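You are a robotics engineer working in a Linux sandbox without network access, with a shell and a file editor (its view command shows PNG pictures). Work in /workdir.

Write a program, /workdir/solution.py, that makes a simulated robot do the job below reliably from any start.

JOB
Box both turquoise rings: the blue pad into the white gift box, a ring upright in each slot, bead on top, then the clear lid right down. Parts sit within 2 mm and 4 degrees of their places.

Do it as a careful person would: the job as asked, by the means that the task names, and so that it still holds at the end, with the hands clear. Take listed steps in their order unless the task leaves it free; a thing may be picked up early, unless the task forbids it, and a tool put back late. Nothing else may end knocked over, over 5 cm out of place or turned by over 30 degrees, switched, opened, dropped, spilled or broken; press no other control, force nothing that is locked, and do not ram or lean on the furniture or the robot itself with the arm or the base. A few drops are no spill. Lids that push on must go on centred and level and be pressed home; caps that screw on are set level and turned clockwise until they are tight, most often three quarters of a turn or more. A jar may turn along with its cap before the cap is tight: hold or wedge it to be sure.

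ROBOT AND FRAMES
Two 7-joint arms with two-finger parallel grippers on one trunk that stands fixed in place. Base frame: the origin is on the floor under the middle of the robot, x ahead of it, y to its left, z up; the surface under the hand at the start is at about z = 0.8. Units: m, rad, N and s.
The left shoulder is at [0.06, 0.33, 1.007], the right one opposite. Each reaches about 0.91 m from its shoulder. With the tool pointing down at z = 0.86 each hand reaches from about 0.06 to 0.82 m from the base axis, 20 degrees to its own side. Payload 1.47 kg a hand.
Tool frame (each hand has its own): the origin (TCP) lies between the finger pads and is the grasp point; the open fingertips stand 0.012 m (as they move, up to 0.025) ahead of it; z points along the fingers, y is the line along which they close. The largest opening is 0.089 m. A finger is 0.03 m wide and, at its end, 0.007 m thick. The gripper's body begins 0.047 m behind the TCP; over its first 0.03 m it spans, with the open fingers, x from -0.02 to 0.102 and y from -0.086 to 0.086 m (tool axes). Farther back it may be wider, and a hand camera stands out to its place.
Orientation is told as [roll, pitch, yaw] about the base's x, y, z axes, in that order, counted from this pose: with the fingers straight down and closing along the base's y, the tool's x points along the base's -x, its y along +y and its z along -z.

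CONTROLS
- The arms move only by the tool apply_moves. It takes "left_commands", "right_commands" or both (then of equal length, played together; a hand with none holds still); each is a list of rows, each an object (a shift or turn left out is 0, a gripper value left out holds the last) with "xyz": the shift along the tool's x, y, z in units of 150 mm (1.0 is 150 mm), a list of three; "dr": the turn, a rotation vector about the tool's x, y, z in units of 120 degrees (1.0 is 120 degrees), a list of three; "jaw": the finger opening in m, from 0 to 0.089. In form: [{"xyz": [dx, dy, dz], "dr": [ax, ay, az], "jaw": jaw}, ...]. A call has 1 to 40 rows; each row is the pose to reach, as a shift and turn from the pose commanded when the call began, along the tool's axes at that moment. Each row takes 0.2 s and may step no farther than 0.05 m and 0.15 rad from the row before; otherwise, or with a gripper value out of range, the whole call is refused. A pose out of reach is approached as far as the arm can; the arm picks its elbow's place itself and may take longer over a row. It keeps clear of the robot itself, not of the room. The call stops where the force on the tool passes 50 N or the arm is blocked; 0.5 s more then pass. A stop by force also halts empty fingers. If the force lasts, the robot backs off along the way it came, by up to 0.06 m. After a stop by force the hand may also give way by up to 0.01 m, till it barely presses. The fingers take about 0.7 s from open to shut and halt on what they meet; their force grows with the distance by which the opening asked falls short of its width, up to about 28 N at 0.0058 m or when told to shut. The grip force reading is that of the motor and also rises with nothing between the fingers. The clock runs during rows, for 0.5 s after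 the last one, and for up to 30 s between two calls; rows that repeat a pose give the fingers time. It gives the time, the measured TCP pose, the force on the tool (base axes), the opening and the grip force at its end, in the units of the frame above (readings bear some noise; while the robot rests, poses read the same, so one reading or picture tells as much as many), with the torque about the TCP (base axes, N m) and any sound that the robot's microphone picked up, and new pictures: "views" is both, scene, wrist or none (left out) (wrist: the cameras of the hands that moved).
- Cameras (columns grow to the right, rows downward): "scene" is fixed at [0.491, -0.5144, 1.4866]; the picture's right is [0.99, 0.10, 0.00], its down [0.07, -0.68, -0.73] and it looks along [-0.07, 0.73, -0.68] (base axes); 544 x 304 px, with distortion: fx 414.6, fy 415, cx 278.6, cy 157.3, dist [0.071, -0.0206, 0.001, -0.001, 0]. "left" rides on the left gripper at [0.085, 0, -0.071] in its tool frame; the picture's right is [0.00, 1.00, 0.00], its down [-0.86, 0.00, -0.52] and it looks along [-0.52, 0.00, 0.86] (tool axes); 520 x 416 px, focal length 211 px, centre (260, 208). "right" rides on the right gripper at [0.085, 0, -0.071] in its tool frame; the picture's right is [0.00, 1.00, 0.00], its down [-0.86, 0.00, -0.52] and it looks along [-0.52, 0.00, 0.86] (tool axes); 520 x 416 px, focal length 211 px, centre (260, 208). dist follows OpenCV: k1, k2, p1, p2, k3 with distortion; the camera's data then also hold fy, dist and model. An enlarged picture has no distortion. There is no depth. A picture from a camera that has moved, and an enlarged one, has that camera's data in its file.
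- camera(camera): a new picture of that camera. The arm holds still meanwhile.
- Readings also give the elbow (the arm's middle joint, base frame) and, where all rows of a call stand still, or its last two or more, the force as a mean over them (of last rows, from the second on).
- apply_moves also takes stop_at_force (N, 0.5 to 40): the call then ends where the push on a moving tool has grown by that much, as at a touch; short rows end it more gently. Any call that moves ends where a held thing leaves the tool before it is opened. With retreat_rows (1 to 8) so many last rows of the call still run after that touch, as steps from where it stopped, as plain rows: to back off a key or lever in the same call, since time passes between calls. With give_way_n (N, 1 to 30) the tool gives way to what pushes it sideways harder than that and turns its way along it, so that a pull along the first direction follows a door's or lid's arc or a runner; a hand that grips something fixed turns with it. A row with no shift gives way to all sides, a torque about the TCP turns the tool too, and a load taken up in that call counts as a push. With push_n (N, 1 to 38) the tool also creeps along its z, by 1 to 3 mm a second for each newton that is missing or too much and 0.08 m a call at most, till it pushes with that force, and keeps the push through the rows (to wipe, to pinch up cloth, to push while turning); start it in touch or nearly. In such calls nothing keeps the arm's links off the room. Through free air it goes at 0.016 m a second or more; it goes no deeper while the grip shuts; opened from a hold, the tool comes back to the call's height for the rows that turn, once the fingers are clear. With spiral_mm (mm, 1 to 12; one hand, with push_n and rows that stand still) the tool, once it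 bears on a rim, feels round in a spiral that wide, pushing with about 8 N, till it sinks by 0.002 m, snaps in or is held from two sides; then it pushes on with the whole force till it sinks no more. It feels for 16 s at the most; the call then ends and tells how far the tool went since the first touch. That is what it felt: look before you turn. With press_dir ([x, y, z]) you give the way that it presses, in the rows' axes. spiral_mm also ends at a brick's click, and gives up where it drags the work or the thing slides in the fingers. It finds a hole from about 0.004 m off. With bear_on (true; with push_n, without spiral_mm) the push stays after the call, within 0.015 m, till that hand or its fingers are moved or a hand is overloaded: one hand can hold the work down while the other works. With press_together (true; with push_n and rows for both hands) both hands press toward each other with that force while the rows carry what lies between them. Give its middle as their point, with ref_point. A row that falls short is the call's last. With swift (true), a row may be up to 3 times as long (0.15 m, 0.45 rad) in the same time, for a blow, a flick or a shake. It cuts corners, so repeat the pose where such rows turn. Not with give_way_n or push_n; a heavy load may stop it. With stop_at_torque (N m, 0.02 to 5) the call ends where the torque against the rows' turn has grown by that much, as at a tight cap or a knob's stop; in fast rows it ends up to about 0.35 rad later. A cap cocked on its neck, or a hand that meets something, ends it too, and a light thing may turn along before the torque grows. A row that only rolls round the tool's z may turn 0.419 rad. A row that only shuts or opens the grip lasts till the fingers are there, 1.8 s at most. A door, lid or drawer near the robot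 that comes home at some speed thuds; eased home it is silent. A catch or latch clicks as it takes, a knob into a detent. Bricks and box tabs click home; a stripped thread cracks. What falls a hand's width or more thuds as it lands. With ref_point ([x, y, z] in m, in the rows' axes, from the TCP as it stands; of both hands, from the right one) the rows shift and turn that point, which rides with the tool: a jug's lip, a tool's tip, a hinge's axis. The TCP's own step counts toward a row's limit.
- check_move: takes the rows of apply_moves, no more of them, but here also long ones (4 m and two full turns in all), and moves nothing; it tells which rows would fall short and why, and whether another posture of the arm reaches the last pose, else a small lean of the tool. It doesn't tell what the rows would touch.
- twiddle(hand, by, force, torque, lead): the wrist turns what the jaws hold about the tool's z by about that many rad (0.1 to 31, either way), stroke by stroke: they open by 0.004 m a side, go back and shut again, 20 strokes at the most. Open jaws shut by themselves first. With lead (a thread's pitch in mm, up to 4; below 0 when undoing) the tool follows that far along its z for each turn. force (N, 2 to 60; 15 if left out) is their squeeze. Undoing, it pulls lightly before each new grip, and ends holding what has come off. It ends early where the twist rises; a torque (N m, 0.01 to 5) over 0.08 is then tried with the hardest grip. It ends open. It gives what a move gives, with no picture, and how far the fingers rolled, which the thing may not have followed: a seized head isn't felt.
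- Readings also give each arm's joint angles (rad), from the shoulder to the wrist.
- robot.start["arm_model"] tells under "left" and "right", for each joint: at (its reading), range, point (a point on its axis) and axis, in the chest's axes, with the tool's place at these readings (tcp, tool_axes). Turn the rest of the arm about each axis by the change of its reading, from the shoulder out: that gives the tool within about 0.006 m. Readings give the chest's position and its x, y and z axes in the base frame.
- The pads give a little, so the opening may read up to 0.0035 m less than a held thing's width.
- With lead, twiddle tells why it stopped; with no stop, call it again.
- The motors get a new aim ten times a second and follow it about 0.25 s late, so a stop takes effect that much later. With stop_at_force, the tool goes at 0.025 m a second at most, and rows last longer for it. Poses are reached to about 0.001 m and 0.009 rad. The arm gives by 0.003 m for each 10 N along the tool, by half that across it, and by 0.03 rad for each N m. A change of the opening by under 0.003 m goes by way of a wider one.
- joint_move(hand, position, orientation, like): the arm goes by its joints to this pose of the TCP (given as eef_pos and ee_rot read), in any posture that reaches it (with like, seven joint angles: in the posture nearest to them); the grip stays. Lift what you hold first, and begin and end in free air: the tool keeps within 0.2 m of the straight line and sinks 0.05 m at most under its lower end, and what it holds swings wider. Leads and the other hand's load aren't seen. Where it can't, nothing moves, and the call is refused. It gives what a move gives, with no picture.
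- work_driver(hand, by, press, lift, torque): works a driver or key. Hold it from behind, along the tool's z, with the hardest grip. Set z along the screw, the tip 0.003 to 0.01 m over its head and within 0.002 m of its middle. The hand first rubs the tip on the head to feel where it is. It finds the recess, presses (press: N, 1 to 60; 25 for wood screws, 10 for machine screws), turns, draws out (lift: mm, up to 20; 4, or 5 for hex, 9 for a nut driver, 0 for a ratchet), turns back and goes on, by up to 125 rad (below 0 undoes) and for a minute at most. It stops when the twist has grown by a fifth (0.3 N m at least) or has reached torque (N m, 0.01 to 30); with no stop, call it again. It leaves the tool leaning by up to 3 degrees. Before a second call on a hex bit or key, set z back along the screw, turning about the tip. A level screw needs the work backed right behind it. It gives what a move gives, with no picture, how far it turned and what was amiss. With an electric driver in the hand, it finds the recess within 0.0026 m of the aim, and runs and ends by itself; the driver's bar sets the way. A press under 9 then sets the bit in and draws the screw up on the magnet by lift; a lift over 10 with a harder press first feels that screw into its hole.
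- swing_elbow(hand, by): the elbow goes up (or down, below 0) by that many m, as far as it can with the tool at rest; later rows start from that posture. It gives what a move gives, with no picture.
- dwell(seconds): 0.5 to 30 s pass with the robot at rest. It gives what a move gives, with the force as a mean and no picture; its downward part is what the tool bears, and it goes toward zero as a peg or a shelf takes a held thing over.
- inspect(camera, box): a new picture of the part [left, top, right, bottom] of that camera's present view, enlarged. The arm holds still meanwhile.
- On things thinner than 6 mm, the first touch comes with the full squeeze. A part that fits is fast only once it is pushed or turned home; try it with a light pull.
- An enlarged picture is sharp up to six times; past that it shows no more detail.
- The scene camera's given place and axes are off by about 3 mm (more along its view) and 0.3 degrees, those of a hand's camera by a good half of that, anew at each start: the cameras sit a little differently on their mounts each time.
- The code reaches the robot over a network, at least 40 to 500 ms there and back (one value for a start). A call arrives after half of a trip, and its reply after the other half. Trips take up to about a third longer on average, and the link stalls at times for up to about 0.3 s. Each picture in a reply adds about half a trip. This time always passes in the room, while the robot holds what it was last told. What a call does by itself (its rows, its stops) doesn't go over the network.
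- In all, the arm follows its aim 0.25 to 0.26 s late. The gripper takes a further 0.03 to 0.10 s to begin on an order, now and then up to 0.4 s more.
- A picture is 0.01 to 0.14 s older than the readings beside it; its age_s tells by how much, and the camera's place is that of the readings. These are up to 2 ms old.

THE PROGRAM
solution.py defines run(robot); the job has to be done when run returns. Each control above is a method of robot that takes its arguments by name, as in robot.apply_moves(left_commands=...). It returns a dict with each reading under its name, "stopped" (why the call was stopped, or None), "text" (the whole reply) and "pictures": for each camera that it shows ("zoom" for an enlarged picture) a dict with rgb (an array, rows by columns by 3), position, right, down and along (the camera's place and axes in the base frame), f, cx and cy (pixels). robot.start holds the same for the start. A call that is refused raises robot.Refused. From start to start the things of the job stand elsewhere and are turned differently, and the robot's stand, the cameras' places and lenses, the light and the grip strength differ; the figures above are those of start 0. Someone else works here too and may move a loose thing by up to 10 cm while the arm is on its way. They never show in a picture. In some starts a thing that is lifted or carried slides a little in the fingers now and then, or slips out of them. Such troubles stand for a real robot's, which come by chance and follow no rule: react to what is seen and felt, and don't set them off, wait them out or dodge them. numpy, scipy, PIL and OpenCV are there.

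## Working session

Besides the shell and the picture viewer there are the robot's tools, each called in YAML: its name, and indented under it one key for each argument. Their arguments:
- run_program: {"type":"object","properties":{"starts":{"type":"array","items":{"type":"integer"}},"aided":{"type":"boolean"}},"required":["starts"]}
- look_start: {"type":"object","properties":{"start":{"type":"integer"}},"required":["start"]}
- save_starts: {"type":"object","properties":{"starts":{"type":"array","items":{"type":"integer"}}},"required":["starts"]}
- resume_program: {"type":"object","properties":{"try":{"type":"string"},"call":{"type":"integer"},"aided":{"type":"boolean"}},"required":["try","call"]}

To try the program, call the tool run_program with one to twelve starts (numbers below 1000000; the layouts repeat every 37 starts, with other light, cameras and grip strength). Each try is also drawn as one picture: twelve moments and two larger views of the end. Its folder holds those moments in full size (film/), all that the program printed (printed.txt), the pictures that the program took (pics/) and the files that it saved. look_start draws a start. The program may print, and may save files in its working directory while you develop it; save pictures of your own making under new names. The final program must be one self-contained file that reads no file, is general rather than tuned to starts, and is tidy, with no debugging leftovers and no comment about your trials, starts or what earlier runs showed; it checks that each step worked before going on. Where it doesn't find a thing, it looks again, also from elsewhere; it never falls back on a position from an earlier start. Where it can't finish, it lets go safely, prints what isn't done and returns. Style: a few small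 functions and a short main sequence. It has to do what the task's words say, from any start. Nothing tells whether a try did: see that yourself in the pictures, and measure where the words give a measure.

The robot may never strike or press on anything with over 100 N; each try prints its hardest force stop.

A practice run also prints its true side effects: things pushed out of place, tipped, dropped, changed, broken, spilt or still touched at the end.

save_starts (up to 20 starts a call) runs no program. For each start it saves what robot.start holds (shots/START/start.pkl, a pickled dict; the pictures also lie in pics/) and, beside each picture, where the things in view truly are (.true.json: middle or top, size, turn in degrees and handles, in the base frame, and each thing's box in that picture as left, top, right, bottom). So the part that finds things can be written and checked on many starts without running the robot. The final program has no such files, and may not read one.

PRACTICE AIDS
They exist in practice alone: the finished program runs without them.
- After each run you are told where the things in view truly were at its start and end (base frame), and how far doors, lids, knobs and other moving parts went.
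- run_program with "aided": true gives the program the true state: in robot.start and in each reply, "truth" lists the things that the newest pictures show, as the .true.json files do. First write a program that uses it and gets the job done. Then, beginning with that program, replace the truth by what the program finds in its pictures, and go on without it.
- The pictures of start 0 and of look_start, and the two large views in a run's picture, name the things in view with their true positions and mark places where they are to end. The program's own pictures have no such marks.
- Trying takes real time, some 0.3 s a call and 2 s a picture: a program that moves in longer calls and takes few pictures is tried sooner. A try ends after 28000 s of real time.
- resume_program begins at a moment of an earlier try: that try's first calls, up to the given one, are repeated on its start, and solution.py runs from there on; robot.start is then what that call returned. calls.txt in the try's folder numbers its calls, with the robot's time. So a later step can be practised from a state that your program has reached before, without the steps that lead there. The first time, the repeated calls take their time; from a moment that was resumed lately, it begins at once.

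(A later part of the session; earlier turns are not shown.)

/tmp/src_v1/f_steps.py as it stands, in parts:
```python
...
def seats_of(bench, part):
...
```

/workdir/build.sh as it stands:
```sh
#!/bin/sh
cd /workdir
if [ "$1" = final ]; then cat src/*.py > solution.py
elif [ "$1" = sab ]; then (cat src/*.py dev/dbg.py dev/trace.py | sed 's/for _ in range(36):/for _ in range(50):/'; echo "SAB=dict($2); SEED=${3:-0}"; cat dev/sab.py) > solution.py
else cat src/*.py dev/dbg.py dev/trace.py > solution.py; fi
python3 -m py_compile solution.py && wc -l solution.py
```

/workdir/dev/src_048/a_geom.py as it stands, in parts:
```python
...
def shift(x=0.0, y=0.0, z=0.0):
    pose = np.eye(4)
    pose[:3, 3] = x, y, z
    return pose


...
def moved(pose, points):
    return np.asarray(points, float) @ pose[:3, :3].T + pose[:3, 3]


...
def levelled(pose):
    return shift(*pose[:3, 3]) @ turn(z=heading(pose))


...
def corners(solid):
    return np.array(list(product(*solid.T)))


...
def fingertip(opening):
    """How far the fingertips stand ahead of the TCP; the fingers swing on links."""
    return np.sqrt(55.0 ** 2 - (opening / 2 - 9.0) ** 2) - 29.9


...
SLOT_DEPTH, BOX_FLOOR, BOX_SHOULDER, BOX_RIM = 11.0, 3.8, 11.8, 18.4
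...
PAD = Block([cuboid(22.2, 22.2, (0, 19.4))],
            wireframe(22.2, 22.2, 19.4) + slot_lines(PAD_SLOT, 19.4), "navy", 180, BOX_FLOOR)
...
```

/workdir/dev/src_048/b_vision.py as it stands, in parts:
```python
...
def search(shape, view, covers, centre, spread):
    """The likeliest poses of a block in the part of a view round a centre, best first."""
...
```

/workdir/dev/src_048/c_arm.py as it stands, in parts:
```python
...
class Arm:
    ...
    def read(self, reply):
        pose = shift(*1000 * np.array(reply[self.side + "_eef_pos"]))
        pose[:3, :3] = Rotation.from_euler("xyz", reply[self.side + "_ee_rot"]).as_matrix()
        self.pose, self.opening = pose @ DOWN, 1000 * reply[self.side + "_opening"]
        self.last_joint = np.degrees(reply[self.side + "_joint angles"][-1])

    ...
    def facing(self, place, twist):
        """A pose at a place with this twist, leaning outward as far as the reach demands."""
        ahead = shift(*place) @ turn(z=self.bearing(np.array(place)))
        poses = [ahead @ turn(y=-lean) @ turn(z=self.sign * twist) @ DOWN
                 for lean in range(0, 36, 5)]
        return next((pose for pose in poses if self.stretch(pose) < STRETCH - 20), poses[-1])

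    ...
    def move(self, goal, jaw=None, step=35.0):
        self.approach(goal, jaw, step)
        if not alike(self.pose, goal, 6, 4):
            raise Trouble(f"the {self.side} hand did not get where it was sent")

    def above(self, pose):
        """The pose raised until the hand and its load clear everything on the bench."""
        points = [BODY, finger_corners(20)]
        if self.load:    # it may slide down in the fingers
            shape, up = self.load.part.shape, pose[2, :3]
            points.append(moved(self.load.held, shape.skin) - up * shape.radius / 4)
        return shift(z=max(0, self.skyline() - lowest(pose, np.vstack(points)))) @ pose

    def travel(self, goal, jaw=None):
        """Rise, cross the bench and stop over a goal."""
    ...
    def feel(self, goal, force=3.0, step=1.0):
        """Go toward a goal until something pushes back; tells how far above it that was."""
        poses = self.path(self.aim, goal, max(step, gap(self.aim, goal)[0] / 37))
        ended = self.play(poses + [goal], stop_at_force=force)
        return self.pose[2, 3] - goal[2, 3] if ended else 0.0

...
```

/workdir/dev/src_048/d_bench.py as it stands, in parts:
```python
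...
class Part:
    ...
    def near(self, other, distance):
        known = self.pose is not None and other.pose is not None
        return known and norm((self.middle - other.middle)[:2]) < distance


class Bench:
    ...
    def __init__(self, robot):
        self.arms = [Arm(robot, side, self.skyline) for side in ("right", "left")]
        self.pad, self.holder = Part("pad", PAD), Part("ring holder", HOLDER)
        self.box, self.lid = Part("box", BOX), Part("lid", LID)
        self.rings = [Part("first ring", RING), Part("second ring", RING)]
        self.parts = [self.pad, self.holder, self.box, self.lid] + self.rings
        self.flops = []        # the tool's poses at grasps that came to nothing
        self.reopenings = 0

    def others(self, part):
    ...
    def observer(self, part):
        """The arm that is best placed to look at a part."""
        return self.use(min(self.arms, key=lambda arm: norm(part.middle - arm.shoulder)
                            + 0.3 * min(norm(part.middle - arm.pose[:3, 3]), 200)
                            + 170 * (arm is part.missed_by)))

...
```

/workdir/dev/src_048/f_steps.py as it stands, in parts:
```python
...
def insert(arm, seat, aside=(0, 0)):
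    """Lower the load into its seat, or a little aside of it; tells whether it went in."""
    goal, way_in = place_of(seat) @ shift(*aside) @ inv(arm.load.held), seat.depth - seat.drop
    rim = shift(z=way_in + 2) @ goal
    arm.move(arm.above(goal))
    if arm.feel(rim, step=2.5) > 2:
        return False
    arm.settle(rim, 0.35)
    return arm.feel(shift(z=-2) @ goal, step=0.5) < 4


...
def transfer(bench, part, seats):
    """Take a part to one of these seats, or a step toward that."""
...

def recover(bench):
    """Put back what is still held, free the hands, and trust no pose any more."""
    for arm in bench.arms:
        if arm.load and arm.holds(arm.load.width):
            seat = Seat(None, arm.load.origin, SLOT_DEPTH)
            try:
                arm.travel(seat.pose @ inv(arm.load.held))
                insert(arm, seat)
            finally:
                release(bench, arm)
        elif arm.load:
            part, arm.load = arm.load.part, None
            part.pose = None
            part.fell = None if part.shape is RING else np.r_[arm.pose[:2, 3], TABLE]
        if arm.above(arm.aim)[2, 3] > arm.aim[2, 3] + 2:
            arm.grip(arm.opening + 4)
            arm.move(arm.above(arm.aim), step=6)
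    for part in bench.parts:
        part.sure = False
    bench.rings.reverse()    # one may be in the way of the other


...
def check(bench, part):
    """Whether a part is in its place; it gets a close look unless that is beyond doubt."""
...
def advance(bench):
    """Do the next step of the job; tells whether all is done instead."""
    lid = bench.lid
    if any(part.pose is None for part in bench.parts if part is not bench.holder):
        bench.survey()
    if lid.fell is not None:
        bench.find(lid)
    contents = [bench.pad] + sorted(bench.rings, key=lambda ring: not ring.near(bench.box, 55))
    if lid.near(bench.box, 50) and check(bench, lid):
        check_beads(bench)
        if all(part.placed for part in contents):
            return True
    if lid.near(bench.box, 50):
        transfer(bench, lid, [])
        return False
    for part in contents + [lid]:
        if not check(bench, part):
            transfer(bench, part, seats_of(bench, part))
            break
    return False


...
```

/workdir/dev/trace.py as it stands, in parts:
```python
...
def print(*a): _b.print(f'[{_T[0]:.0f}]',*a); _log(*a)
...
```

View /workdir/view/a.png

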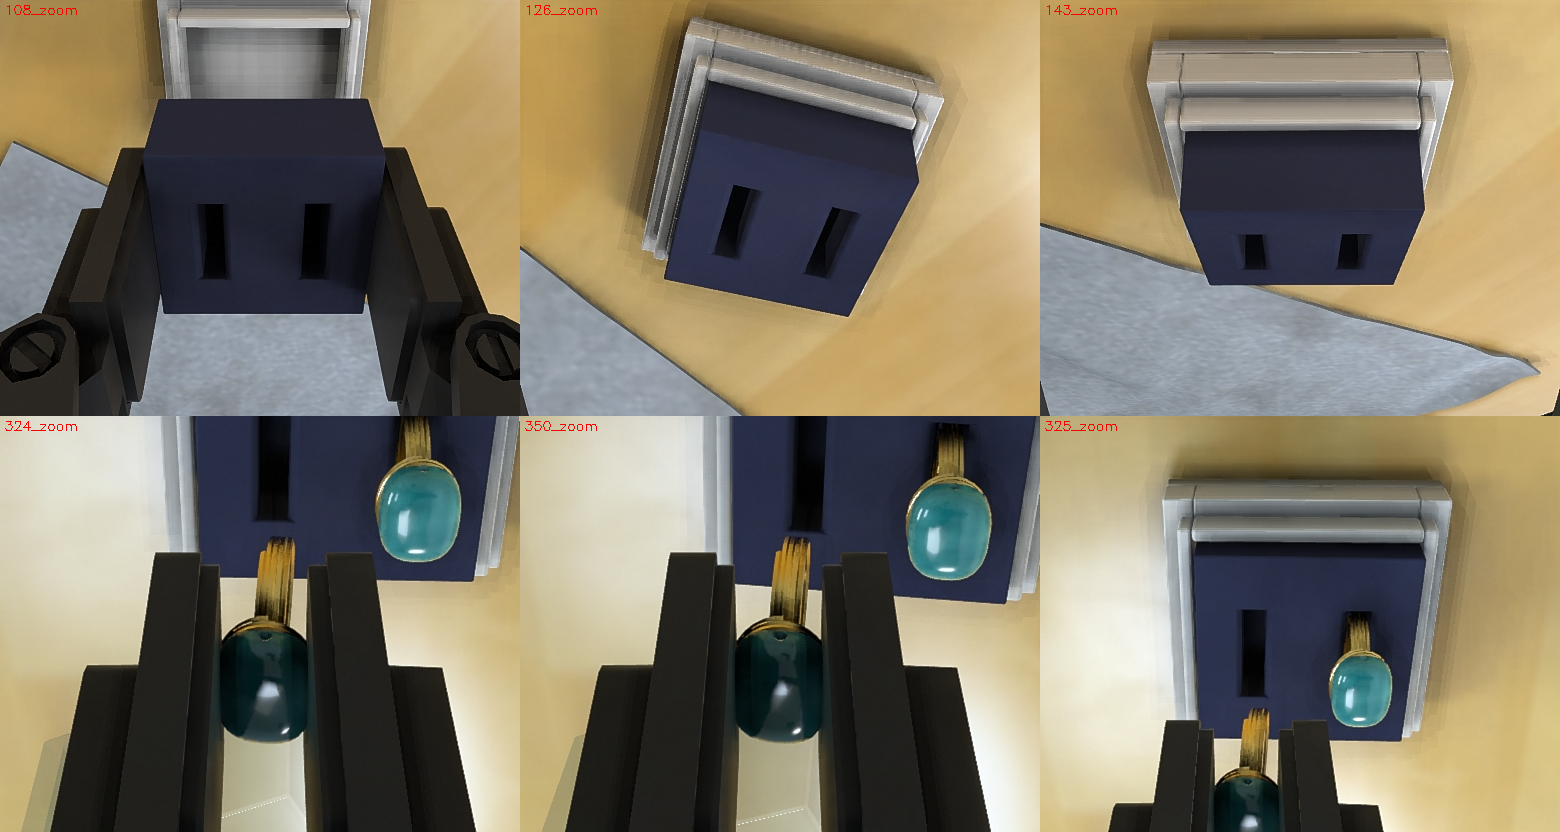

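```bash
cd /workdir && python3 - <<'E'
import re
p='src/f_steps.py'; s=open(p).read()
s=s.replace('''def recover(bench):
''','''def wedged(bench, part):
    """Whether a part is the pad, still empty, and has its whole foot inside the box."""
    if part is not bench.pad or any(ring.near(part, 35) for ring in bench.rings):
        return False
    foot = moved(inv(levelled(bench.box.pose)) @ part.pose, PAD.corners[::2])
    return (abs(foot) < (26, 26, BOX_RIM)).all()


def press_home(bench, part):
    """Push a block down with shut fingers, toward the side where it stands highest."""
    arm, uphill = bench.observer(part), np.clip(100 * part.pose[2, :2], -7, 7)
    spot = moved(part.pose, (*uphill, part.shape.height))
    touch = arm.facing(spot, 90) @ shift(z=-fingertip(0))
    part.sure, bench.presses = False, bench.presses + 1
    arm.travel(touch, 0)
    arm.feel(shift(z=-BOX_RIM) @ touch, 15)
    arm.move(arm.above(arm.aim), step=6)


def recover(bench):
''')
s=s.replace('''    for part in contents + [lid]:
        if not check(bench, part):
            transfer(bench, part, seats_of(bench, part))
            break
    return False
''','''    part = next((part for part in contents + [lid] if not check(bench, part)), None)
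    if bench.presses < 3 and wedged(bench, part):
        press_home(bench, part)
    elif part:
        transfer(bench, part, seats_of(bench, part))
    return False
''')
open(p,'w').write(s)
p='src/d_bench.py'; s=open(p).read()
s=s.replace("        self.reopenings = 0\n","        self.presses = self.reopenings = 0\n")
open(p,'w').write(s)
E
echo "_wrap(G,'press_home',lambda r,dt,bench,part:_log('STOP pressed home'))" >> dev/trace.py; ./build.sh
```

```text
1745 solution.py
```

resume_program:
  try: "050_start773"
  call: 104

```text
start 773: the program ran to its end; ended at 708 s after 424 calls; force stops 0; side effects: none; picture: runs/051_start773/film.png
truly, at the start (base frame, m): gift box middle [0.588, 0.121, 0.809], turned 118.0 degrees; slotted pad middle [0.606, 0.026, 0.81], turned -92.0 degrees; turquoise ring middle [0.475, -0.062, 0.813], turned 76.0 degrees; turquoise ring middle [0.548, -0.025, 0.813], turned 121.0 degrees; clear lid middle [0.577, -0.091, 0.817], turned -157.0 degrees; side nippers middle [0.476, -0.344, 0.806], turned 92.0 degrees; side nippers handle middle [0.514, -0.349, 0.806], turned to 25.0 degrees (shut 25.0, open 0.0); lamp shade middle [0.617, -0.443, 1.149], turned to 0.0 degrees (shut -40.0, open 40.0); ring holder middle [0.47, 0.033, 0.809], turned -90.0 degrees; round-nose pliers handle middle [0.674, -0.35, 0.806], turned to 18.3 degrees (shut 18.0, open 0.0); round-nose pliers middle [0.704, -0.324, 0.805], turned -32.0 degrees; drying cloth middle [0.551, 0.303, 0.801]; flat-nose pliers middle [0.689, -0.432, 0.805], turned -6.0 degrees; crimping pliers middle [0.548, -0.538, 0.805], turned 10.0 degrees; flat-nose pliers handle middle [0.676, -0.463, 0.806], turned to 13.4 degrees (shut 13.0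, open 0.0)
truly, at the end (base frame, m): gift box middle [0.59, 0.12, 0.809], turned 118.0 degrees; slotted pad middle [0.591, 0.12, 0.814], turned -62.0 degrees; turquoise ring middle [0.582, 0.115, 0.826], turned 118.0 degrees; turquoise ring middle [0.6, 0.125, 0.826], turned 118.0 degrees; clear lid middle [0.59, 0.12, 0.829], turned -152.0 degrees; side nippers middle [0.476, -0.344, 0.806], turned 92.0 degrees; side nippers handle middle [0.514, -0.349, 0.806], turned to 25.0 degrees (shut 25.0, open 0.0); lamp shade middle [0.617, -0.443, 1.149], turned to 0.0 degrees (shut -40.0, open 40.0); drying cloth middle [0.551, 0.303, 0.801]; ring holder middle [0.47, 0.033, 0.809], turned -90.0 degrees; crimping pliers middle [0.548, -0.538, 0.805], turned 10.0 degrees; round-nose pliers handle middle [0.674, -0.35, 0.806], turned to 18.3 degrees (shut 18.0, open 0.0); crimping pliers handle middle [0.546, -0.568, 0.805], turned to 15.8 degrees (shut 16.0, open 0.0); round-nose pliers middle [0.704, -0.324, 0.805], turned -32.0 degrees; flat-nose pliers middle [0.689, -0.432, 0.805], turned -6.0 degrees; flat-nose pliers handle middle [0.676, -0.463, 0.806], turned to 13.4 degrees (shut 13.0, open 0.0)
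truly, parts that move: side nippers handle turns from 25 (shut) to 0 (open) degrees: 25 at the start, 25 to 25 on the way, 25 at the end; lamp shade turns from -40 (shut) to 40 (open) degrees: 0 at the start, 0 to 0 on the way, 0 at the end; round-nose pliers handle turns from 18 (shut) to 0 (open) degrees: 18.3 at the start, 18.3 to 18.3 on the way, 18.3 at the end; flat-nose pliers handle turns from 13 (shut) to 0 (open) degrees: 13.4 at the start, 13.4 to 13.4 on the way, 13.4 at the end; crimping pliers handle turns from 16 (shut) to 0 (open) degrees: 15.8 at the start, 15.8 to 15.8 on the way, 15.8 at the end
[708] Both rings are boxed.
```

```bash
cd /workdir; d=$(ls -dt runs/* | head -1); sh dev/sum2.sh $d; grep -v -E "joints|wind" $d/trace.txt | grep -E "SEATED|feel|pressed|insert|in hand|swing|ROUTE" | cut -c1-170
```

```text
== runs/051_start773
[326]   STOP short ['left hand out of reach, approached as far as the  [328]   STOP short ['left hand out of reach, approached as far as the  [330]   STOP short ['left hand out of reach, approached as far as the  [331]   STOP short ['left hand out of reach, approached as far as the  [334]   STOP short ['left hand out of reach, approached as far as the  [336]   STOP short ['left hand out of reach, approached as far as the  [338]   STOP short ['left hand out of reach, approached as far as the  [340]   STOP short ['left hand out of reach, approached as far as the  [343]   STOP short ['left hand out of reach, approached as far as the  [345]   STOP short ['left hand out of reach, approached as far as the  [347]   STOP short ['left hand out of reach, approached as far as the  [349]   STOP short ['left hand out of reach, approached as far as the  NS(0.9 -0.1 7.4|0 -10 0) s10.3 [456] STOP pressed home
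[476] first>pad l w11 gc0 l0/0: s2.5
[538] second>pad l w11 gc0 l0/0: [574] STOP swing [ 0.  0. -4.] hand(1.5 -0.3 1.2|-1 0 -1 q0.91) s1.9
[639] lid>box l w58 gc0 l3/4: hand(0.4 0.4 -9.4|1 -1 -0 q0.99) s2.3 [708] Both rings are boxed.
[434] NOT SEATED pad [ 0.95 -0.07  7.43] [ 0.28 -9.83  0.17]
[454]    feel [ 0.88  1.46 10.35] F [-1.1  0.6  1.6] stop
[456] STOP pressed home
[466] SEATED pad [-0.53 -0.3   0.02] [ 0.29  0.05 -0.22]
[476] ROUTE first ring left to pad cost 1.4 w 11 gc 0.0 open 19 ['(tw157 ln0 st533)', '(tw138 ln0 st508)'] 0.0s
[488]    feel [ 0.4  -0.34  0.16] F [-0.2  0.8 -0.3] 
[490]    feel [1.4  0.36 1.16] F [-0.2 -0.6 -0.4] 
[500]   in hand [0.13 0.14 0.07] [ 0.26 -0.04  0.03] q 0.93 open 11.2
[504]    feel [-0.7   0.43  1.13] F [-0.7 -0.8 -0.7] 
[526]    feel [ 0.7  -0.17  2.53] F [0.4 0.5 0.3] stop
[526]    insert True aside (0, 0) drop 0 w 11
[538] SEATED first ring [-0.02  0.41  0.65] [-0.01 -0.01  3.79]
[538] ROUTE second ring left to pad cost 18.1 w 11 gc 0.0 open 19 ['(tw119 ln0 st501)', '(tw139 ln0 st495)'] 0.3s
[548]    feel [-1.56 -0.69 -0.62] F [-0.7  0.5 -0.5] 
[550]    feel [ 0.44  0.01 -1.32] F [ 0.   0.6 -0.3] 
[574] STOP swing [ 0.  0. -4.]
[574]   in hand [ 1.46 -0.29  1.19] [-0.67  0.46 -1.34] q 0.91 open 10.5
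[580]    feel [-2.65  2.68  0.49] F [-0.2  0.9 -0.7] 
[590]    feel [0.25 0.38 1.89] F [-0.6  0.6  1.4] stop
[590]    insert True aside (0, 0) drop 0 w 11
[603] SEATED first ring [0.14 0.17 0.1 ] [ 0.07 -0.01  0.51]
[613] SEATED second ring [-0.44 -0.14  0.44] [-0.  -0.  -2.3]
[639] ROUTE lid left to box cost 2.9 w 58 gc 0.0 open 66 ['(tw151 ln3 st581)', '(tw139 ln4 st487)'] 0.0s
[651]    feel [0.74 1.5  0.31] F [ 0.1 -0.6 -0.3] 
[653]    feel [-0.46  1.3   0.91] F [0.  0.5 0.6] 
[664]   in hand [ 0.36  0.39 -9.41] [ 0.73 -0.75 -0.23] q 0.99 open 58.1
[670]    feel [-0.89  0.31  0.04] F [-1.  -1.  -0.6] 
[680]    feel [-1.29  0.21  2.34] F [-1.   0.1  1.2] stop
[680]    insert True aside (0, 0) drop 0.0 w 58
[682]    feel [ 0.3 -0.4  4.8] F [-1.4  0.4  7.7] 
[695] SEATED lid [-0.49 -1.62 -0.25] [ 0.11 -0.38  0.04]
```

```bash
cd /workdir && d=runs/051_start773; grep -v -E "wind" $d/trace.txt | awk '{t=substr($1,2)+0; if(t<440) print}' | grep -v "STOP short" | cut -c1-150 | awk '/joints/{printf "%s j %s %s %s %s %s %s %s\n",$1,$3,$(NF-5),$(NF-4),$(NF-3),$(NF-2),$(NF-1),$NF; next} /fit box|fit holder|fit lid|fit pad|fit ring/{print}' | awk '/ fit /{n=split($0,a," q "); if (a[2]+0<0.55) {skip++; next}} {print}' | head -90; grep "STOP short" $d/trace.txt | head -2 | cut -c1-400
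```

```text
[139] j l ln0 st367) [ 362. 299. 1049.]
[143] j r ln0 st495) [ 509. -110. 1018.]
[150] j r ln0 st496) [ 509. -110. 1020.]
[150]   fit pad [ 708.1  -282.51  800.39] yaw 144.9 tilt 0.4 q 0.78 1 c0.46 0.2s ov3
[150]   fit holder [470.76  33.04 800.32] yaw 90.1 tilt 0.0 q 0.96 1 c0.65 0.0s ov6
[150]   fit lid [577.69 -91.18 801.39] yaw 22.5 tilt 0.5 q 0.99 1 c0.74 0.2s ov13
[163] j r (tw19 ln0 st516) [550. -24. 877.]
[168] j r (tw110 ln0 st515) [552. -24. 876.]
[168]   fit ring [547.99 -24.84 810.07] yaw 121.2 tilt 0.0 [547.99 -24.84 822.87] q 0.99 0.4s
[174] j r (tw110 ln0 st434) [476. -60. 876.]
[180] j r (tw199 ln0 st434) [474. -61. 876.]
[180]   fit ring [474.5  -61.97 809.64] yaw 76.2 tilt 0.0 [474.5  -61.97 822.44] q 0.96 0.5s
[188] j r ln0 st365) [ 359. -299. 1048.]
[194] j l ln0 st499) [ 510. 109. 1021.]
[201] j l ln0 st498) [ 509. 108. 1020.]
[201]   fit box [587.35 120.11 800.3 ] yaw 28.0 tilt 0.0 q 0.66 1 c0.72 0.2s ov18
[201]   fit box [802.12 -56.99 800.3 ] yaw 3.1 tilt 0.0 q 0.57 1 c0.54 0.1s ov19
[210] j l ln0 st368) [ 360. 299. 1050.]
[215] j r ln0 st585) [ 620. -112. 1020.]
[223] j r ln0 st367) [ 360. -300. 1050.]
[229] j l ln0 st586) [ 621. 110. 1020.]
[238] j l ln0 st368) [ 360. 300. 1050.]
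[245] j r ln0 st574) [ 561. -21. 1020.]
[245]   fit box [590.17 120.16 800.3 ] yaw 28.1 tilt 0.0 q 0.72 1 c0.62 0.2s ov36
[245]   fit box [800.63 -54.66 800.3 ] yaw 2.8 tilt 0.0 q 0.56 1 c0.28 0.2s ov38
[253] j r ln0 st585) [ 709. -285. 875.]
[259] j r ln0 st585) [ 709. -284. 875.]
[268] j r ln0 st587) [ 709. -284. 875.]
[278] j r ln0 st499) [ 511. -109. 1020.]
[278]   fit pad [594.02 127.69 803.07] yaw -62.5 tilt 7.3 q 0.69 1 c0.77 0.4s ov44
[278]   fit pad [ 718.07 -289.4   800.3 ] yaw 145.1 tilt 0.1 q 0.97 1 c0.66 0.2s ov46
[286] j r ln0 st596) [ 718. -289. 877.]
[292] j r ln0 st593) [ 717. -289. 875.]
[299] j r ln0 st594) [ 718. -289. 877.]
[309] j r ln0 st586) [ 620. -109. 1020.]
[316] j r ln0 st368) [ 360. -300. 1050.]
[321] j l ln0 st588) [ 621. 110. 1021.]
[321]   fit pad [587.77 121.52 809.81] yaw -60.9 tilt 2.2 q 0.79 1 c0.76 0.4s ov50
[321]   fit pad [823.54 -78.26 800.  ] yaw 52.9 tilt 0.0 q 1.0 1 c0.42 0.0s ov51
[332] j l (tw20 ln32 st648) [805. -66. 890.]
[341] j l (tw23 ln31 st648) [803. -65. 888.]
[350] j l (tw26 ln30 st648) [799. -63. 888.]
[359] j l ln0 st367) [ 361. 300. 1049.]
[365] j r ln0 st576) [ 561. -20. 1022.]
[365]   fit pad [589.55 119.84 807.16] yaw -60.6 tilt 1.9 q 0.69 1 c0.62 0.3s ov54
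[372] j r ln0 st368) [ 362. -302. 1051.]
[378] j l ln0 st574) [ 560. 20. 1021.]
[378]   fit pad [588.35 125.94 804.8 ] yaw -60.1 tilt 3.8 q 0.57 1 c0.59 0.4s ov56
[386] j l ln0 st367) [ 360. 300. 1050.]
[394] j r ln0 st549) [ 570. -101. 1022.]
[403] j r ln0 st367) [ 361. -300. 1052.]
[412] j l ln0 st546) [ 570. 100. 1020.]
[412]   fit pad [588.66 119.93 809.35] yaw -62.1 tilt 8.3 q 0.96 1 c0.81 0.4s ov60
[421] j l ln0 st366) [ 360. 301. 1051.]
[429] j r (tw19 ln9 st585) [588. 121. 875.]
[434] j r (tw109 ln9 st585) [588. 121. 874.]
[434]   fit box [588.23 120.21 800.35] yaw 27.8 tilt 0.0 q 0.84 2 c0.85 0.2s ov61
[434]   fit pad [588.61 119.33 811.58] yaw -62.0 tilt 9.8 q 0.86 2 c0.83 0.5s ov62
[326]   STOP short ['left hand out of reach, approached as far as the arm can: row 11 (row 11: the arm is stretched; short by 0.031 m and 0.052 rad)'] [ 0.5   1.32 -0.08  0.38  0.09  0.89 -2.81]
[328]   STOP short ['left hand out of reach, approached as far as the arm can: row 1 (row 1: the arm is stretched; short by 0.026 m and 0.052 rad)'] [ 0.5   1.31 -0.08  0.41  0.09  0.87 -2.81]
```

```bash
cd /workdir; python3 - <<'E'
import glob,re,numpy as np
rows=[]
for f in sorted(glob.glob('runs/0[3-5]*/trace.txt')):
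    L=[l for l in open(f) if re.search('feel|insert|in hand|ROUTE|Trouble',l)]
    host=None; seq=[]
    for i,l in enumerate(L):
        if 'ROUTE' in l and 'cost' in l:
            if len(seq)>1: rows.append((f[5:-10],host,seq))
            seq=[]; m=re.search(r'ROUTE (.*) (left|right) to (.*) cost \S+ w (\S+)',l); host=(m[3][:4],m[4]) if 'ring' in m[1] else None
        if 'insert' in l and host:
            z=float(re.findall(r'\[([^\]]*)\]',L[i-1])[1].split()[2]); drop=float(re.search(r'drop (\S+)',l)[1])
            nxt=next((x for x in L[i+1:i+2] if 'in hand' in x),None)
            sw='' 
            if nxt: sw='(%d)'%np.linalg.norm(np.array(re.findall(r'\[([^\]]*)\]',nxt)[2].split(),float))
            seq.append(('%.1f'%(z-2+drop))+('+' if 'True' in l else '')+sw)
    if len(seq)>1: rows.append((f[5:-10],host,seq))
for r in rows: print(r[0],r[1],' '.join(r[2]))
E
for s in 049_start762 049_start759 049_start756 050_start771; do echo $s; awk '{d=$2-p; p=$2; if($4=="apply_moves" && pd>0 && d<2.3 && pd>2.3) cand=pd; else if($4=="swing_elbow" && cand>0 && n>=4) {printf "%d:%.1f ", $1-2, cand; cand=0} else cand=0; if($4=="apply_moves") n++; else n=0; pd=($4=="apply_moves")?d:0}' runs/$s/calls.txt; echo; done
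```

```text
033_start135 ('pad', '11') 9.0(0) 10.1(0) 11.3(0) 10.2(0) 6.8(1) 11.0 7.8
033_start135 ('ring', '15') 8.0(1) 10.3(0) 9.8(0) 7.7(0) 5.7+
033_start172 ('pad', '11') 11.0(0) 10.8(0) 10.6(0) 1.1+
033_start209 ('ring', '15') 10.2(0) 10.8(0) 10.5(0) 4.7+
033_start246 ('ring', '15') 9.3(0) 9.6(0) 10.4(0) 3.9+
039_start157 ('ring', '15') 10.6(0) 10.7(0) 10.6(0) 6.2+
039_start157 ('pad', '11') 9.0(0) 8.5(0) 7.2(0) 8.8(0) 3.6(0) 11.1 9.4
039_start194 ('ring', '15') 9.6(0) 4.8+
039_start268 ('ring', '15') 10.4(0) 10.2(0) 10.4(0) 5.1+
039_start527 ('pad', '11') 10.8(0) 0.3+
046_start153 ('ring', '15') 10.2(0) 10.1(0) 5.4+
046_start727 ('ring', '15') 9.5(0) 9.5(1) 9.8(0) 6.0+
046_start735 ('pad', '11') 10.7(2) 10.5(2) 9.5(0) 10.1(5) 7.3(0) 10.1 10.4
046_start736 ('pad', '11') 8.9(0) -1.4+
047_start135 ('ring', '15') 10.6(0) 10.6(0) 10.2(0) 5.0+
047_start135 ('pad', '11') 10.4(0) 9.8(0) 10.2(6) 9.2(0) 10.8(0) 9.7 10.3
047_start157 ('ring', '15') 10.3(0) 10.4(0) 10.4(0) 4.8+
048_start743 ('pad', '15') 11.2(0) 8.8(0) 13.0(0) 9.8(0) 11.2(0) 11.7 -0.9+
048_start749 ('ring', '15') 10.7(0) 4.5+
049_start762
260:6.0 272:5.8 285:5.2 304:5.9 318:3.1 332:3.8 
049_start759
197:2.7 214:3.4 230:2.7 241:3.5 257:2.7 270:2.9 381:3.1 
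049_start756
201:3.6 211:3.6 222:3.0 237:4.4 480:4.1 
050_start771
264:3.3 279:2.9 296:3.0 306:2.8 
```

```bash
cd /workdir && python3 - <<'E'
p='src/f_steps.py'; s=open(p).read()
old="    return arm.feel(shift(z=-2) @ goal, step=0.5) < 4\n"
assert old in s
s=s.replace(old,"""    left = arm.feel(shift(z=-2) @ goal, step=0.5) - 2
    return left < 2 or way_in - left > 6    # from that deep it drops the rest of the way
""")
open(p,'w').write(s)
E
./build.sh final; awk 'length>100' solution.py | wc -l; grep -c -E "truth|pickle|imwrite|open\(" solution.py; diff dev/final_050.py solution.py; cp solution.py dev/final_052.py
```

```text
1646 solution.py
0
0
953c953
<         self.reopenings = 0
---
>         self.presses = self.reopenings = 0
1470c1470,1471
<     return arm.feel(shift(z=-2) @ goal, step=0.5) < 4
---
>     left = arm.feel(shift(z=-2) @ goal, step=0.5) - 2
>     return left < 2 or way_in - left > 6    # from that deep it drops the rest of the way
1515a1517,1535
> def wedged(bench, part):
>     """Whether a part is the pad, still empty, and has its whole foot inside the box."""
>     if part is not bench.pad or any(ring.near(part, 35) for ring in bench.rings):
>         return False
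>     foot = moved(inv(levelled(bench.box.pose)) @ part.pose, PAD.corners[::2])
>     return (abs(foot) < (26, 26, BOX_RIM)).all()
> 
> 
> def press_home(bench, part):
>     """Push a block down with shut fingers, toward the side where it stands highest."""
>     arm, uphill = bench.observer(part), np.clip(100 * part.pose[2, :2], -7, 7)
>     spot = moved(part.pose, (*uphill, part.shape.height))
>     touch = arm.facing(spot, 90) @ shift(z=-fingertip(0))
>     part.sure, bench.presses = False, bench.presses + 1
>     arm.travel(touch, 0)
>     arm.feel(shift(z=-BOX_RIM) @ touch, 15)
>     arm.move(arm.above(arm.aim), step=6)
> 
> 
1591,1594c1611,1615
<     for part in contents + [lid]:
<         if not check(bench, part):
<             transfer(bench, part, seats_of(bench, part))
<             break
---
>     part = next((part for part in contents + [lid] if not check(bench, part)), None)
>     if bench.presses < 3 and wedged(bench, part):
>         press_home(bench, part)
>     elif part:
>         transfer(bench, part, seats_of(bench, part))
```

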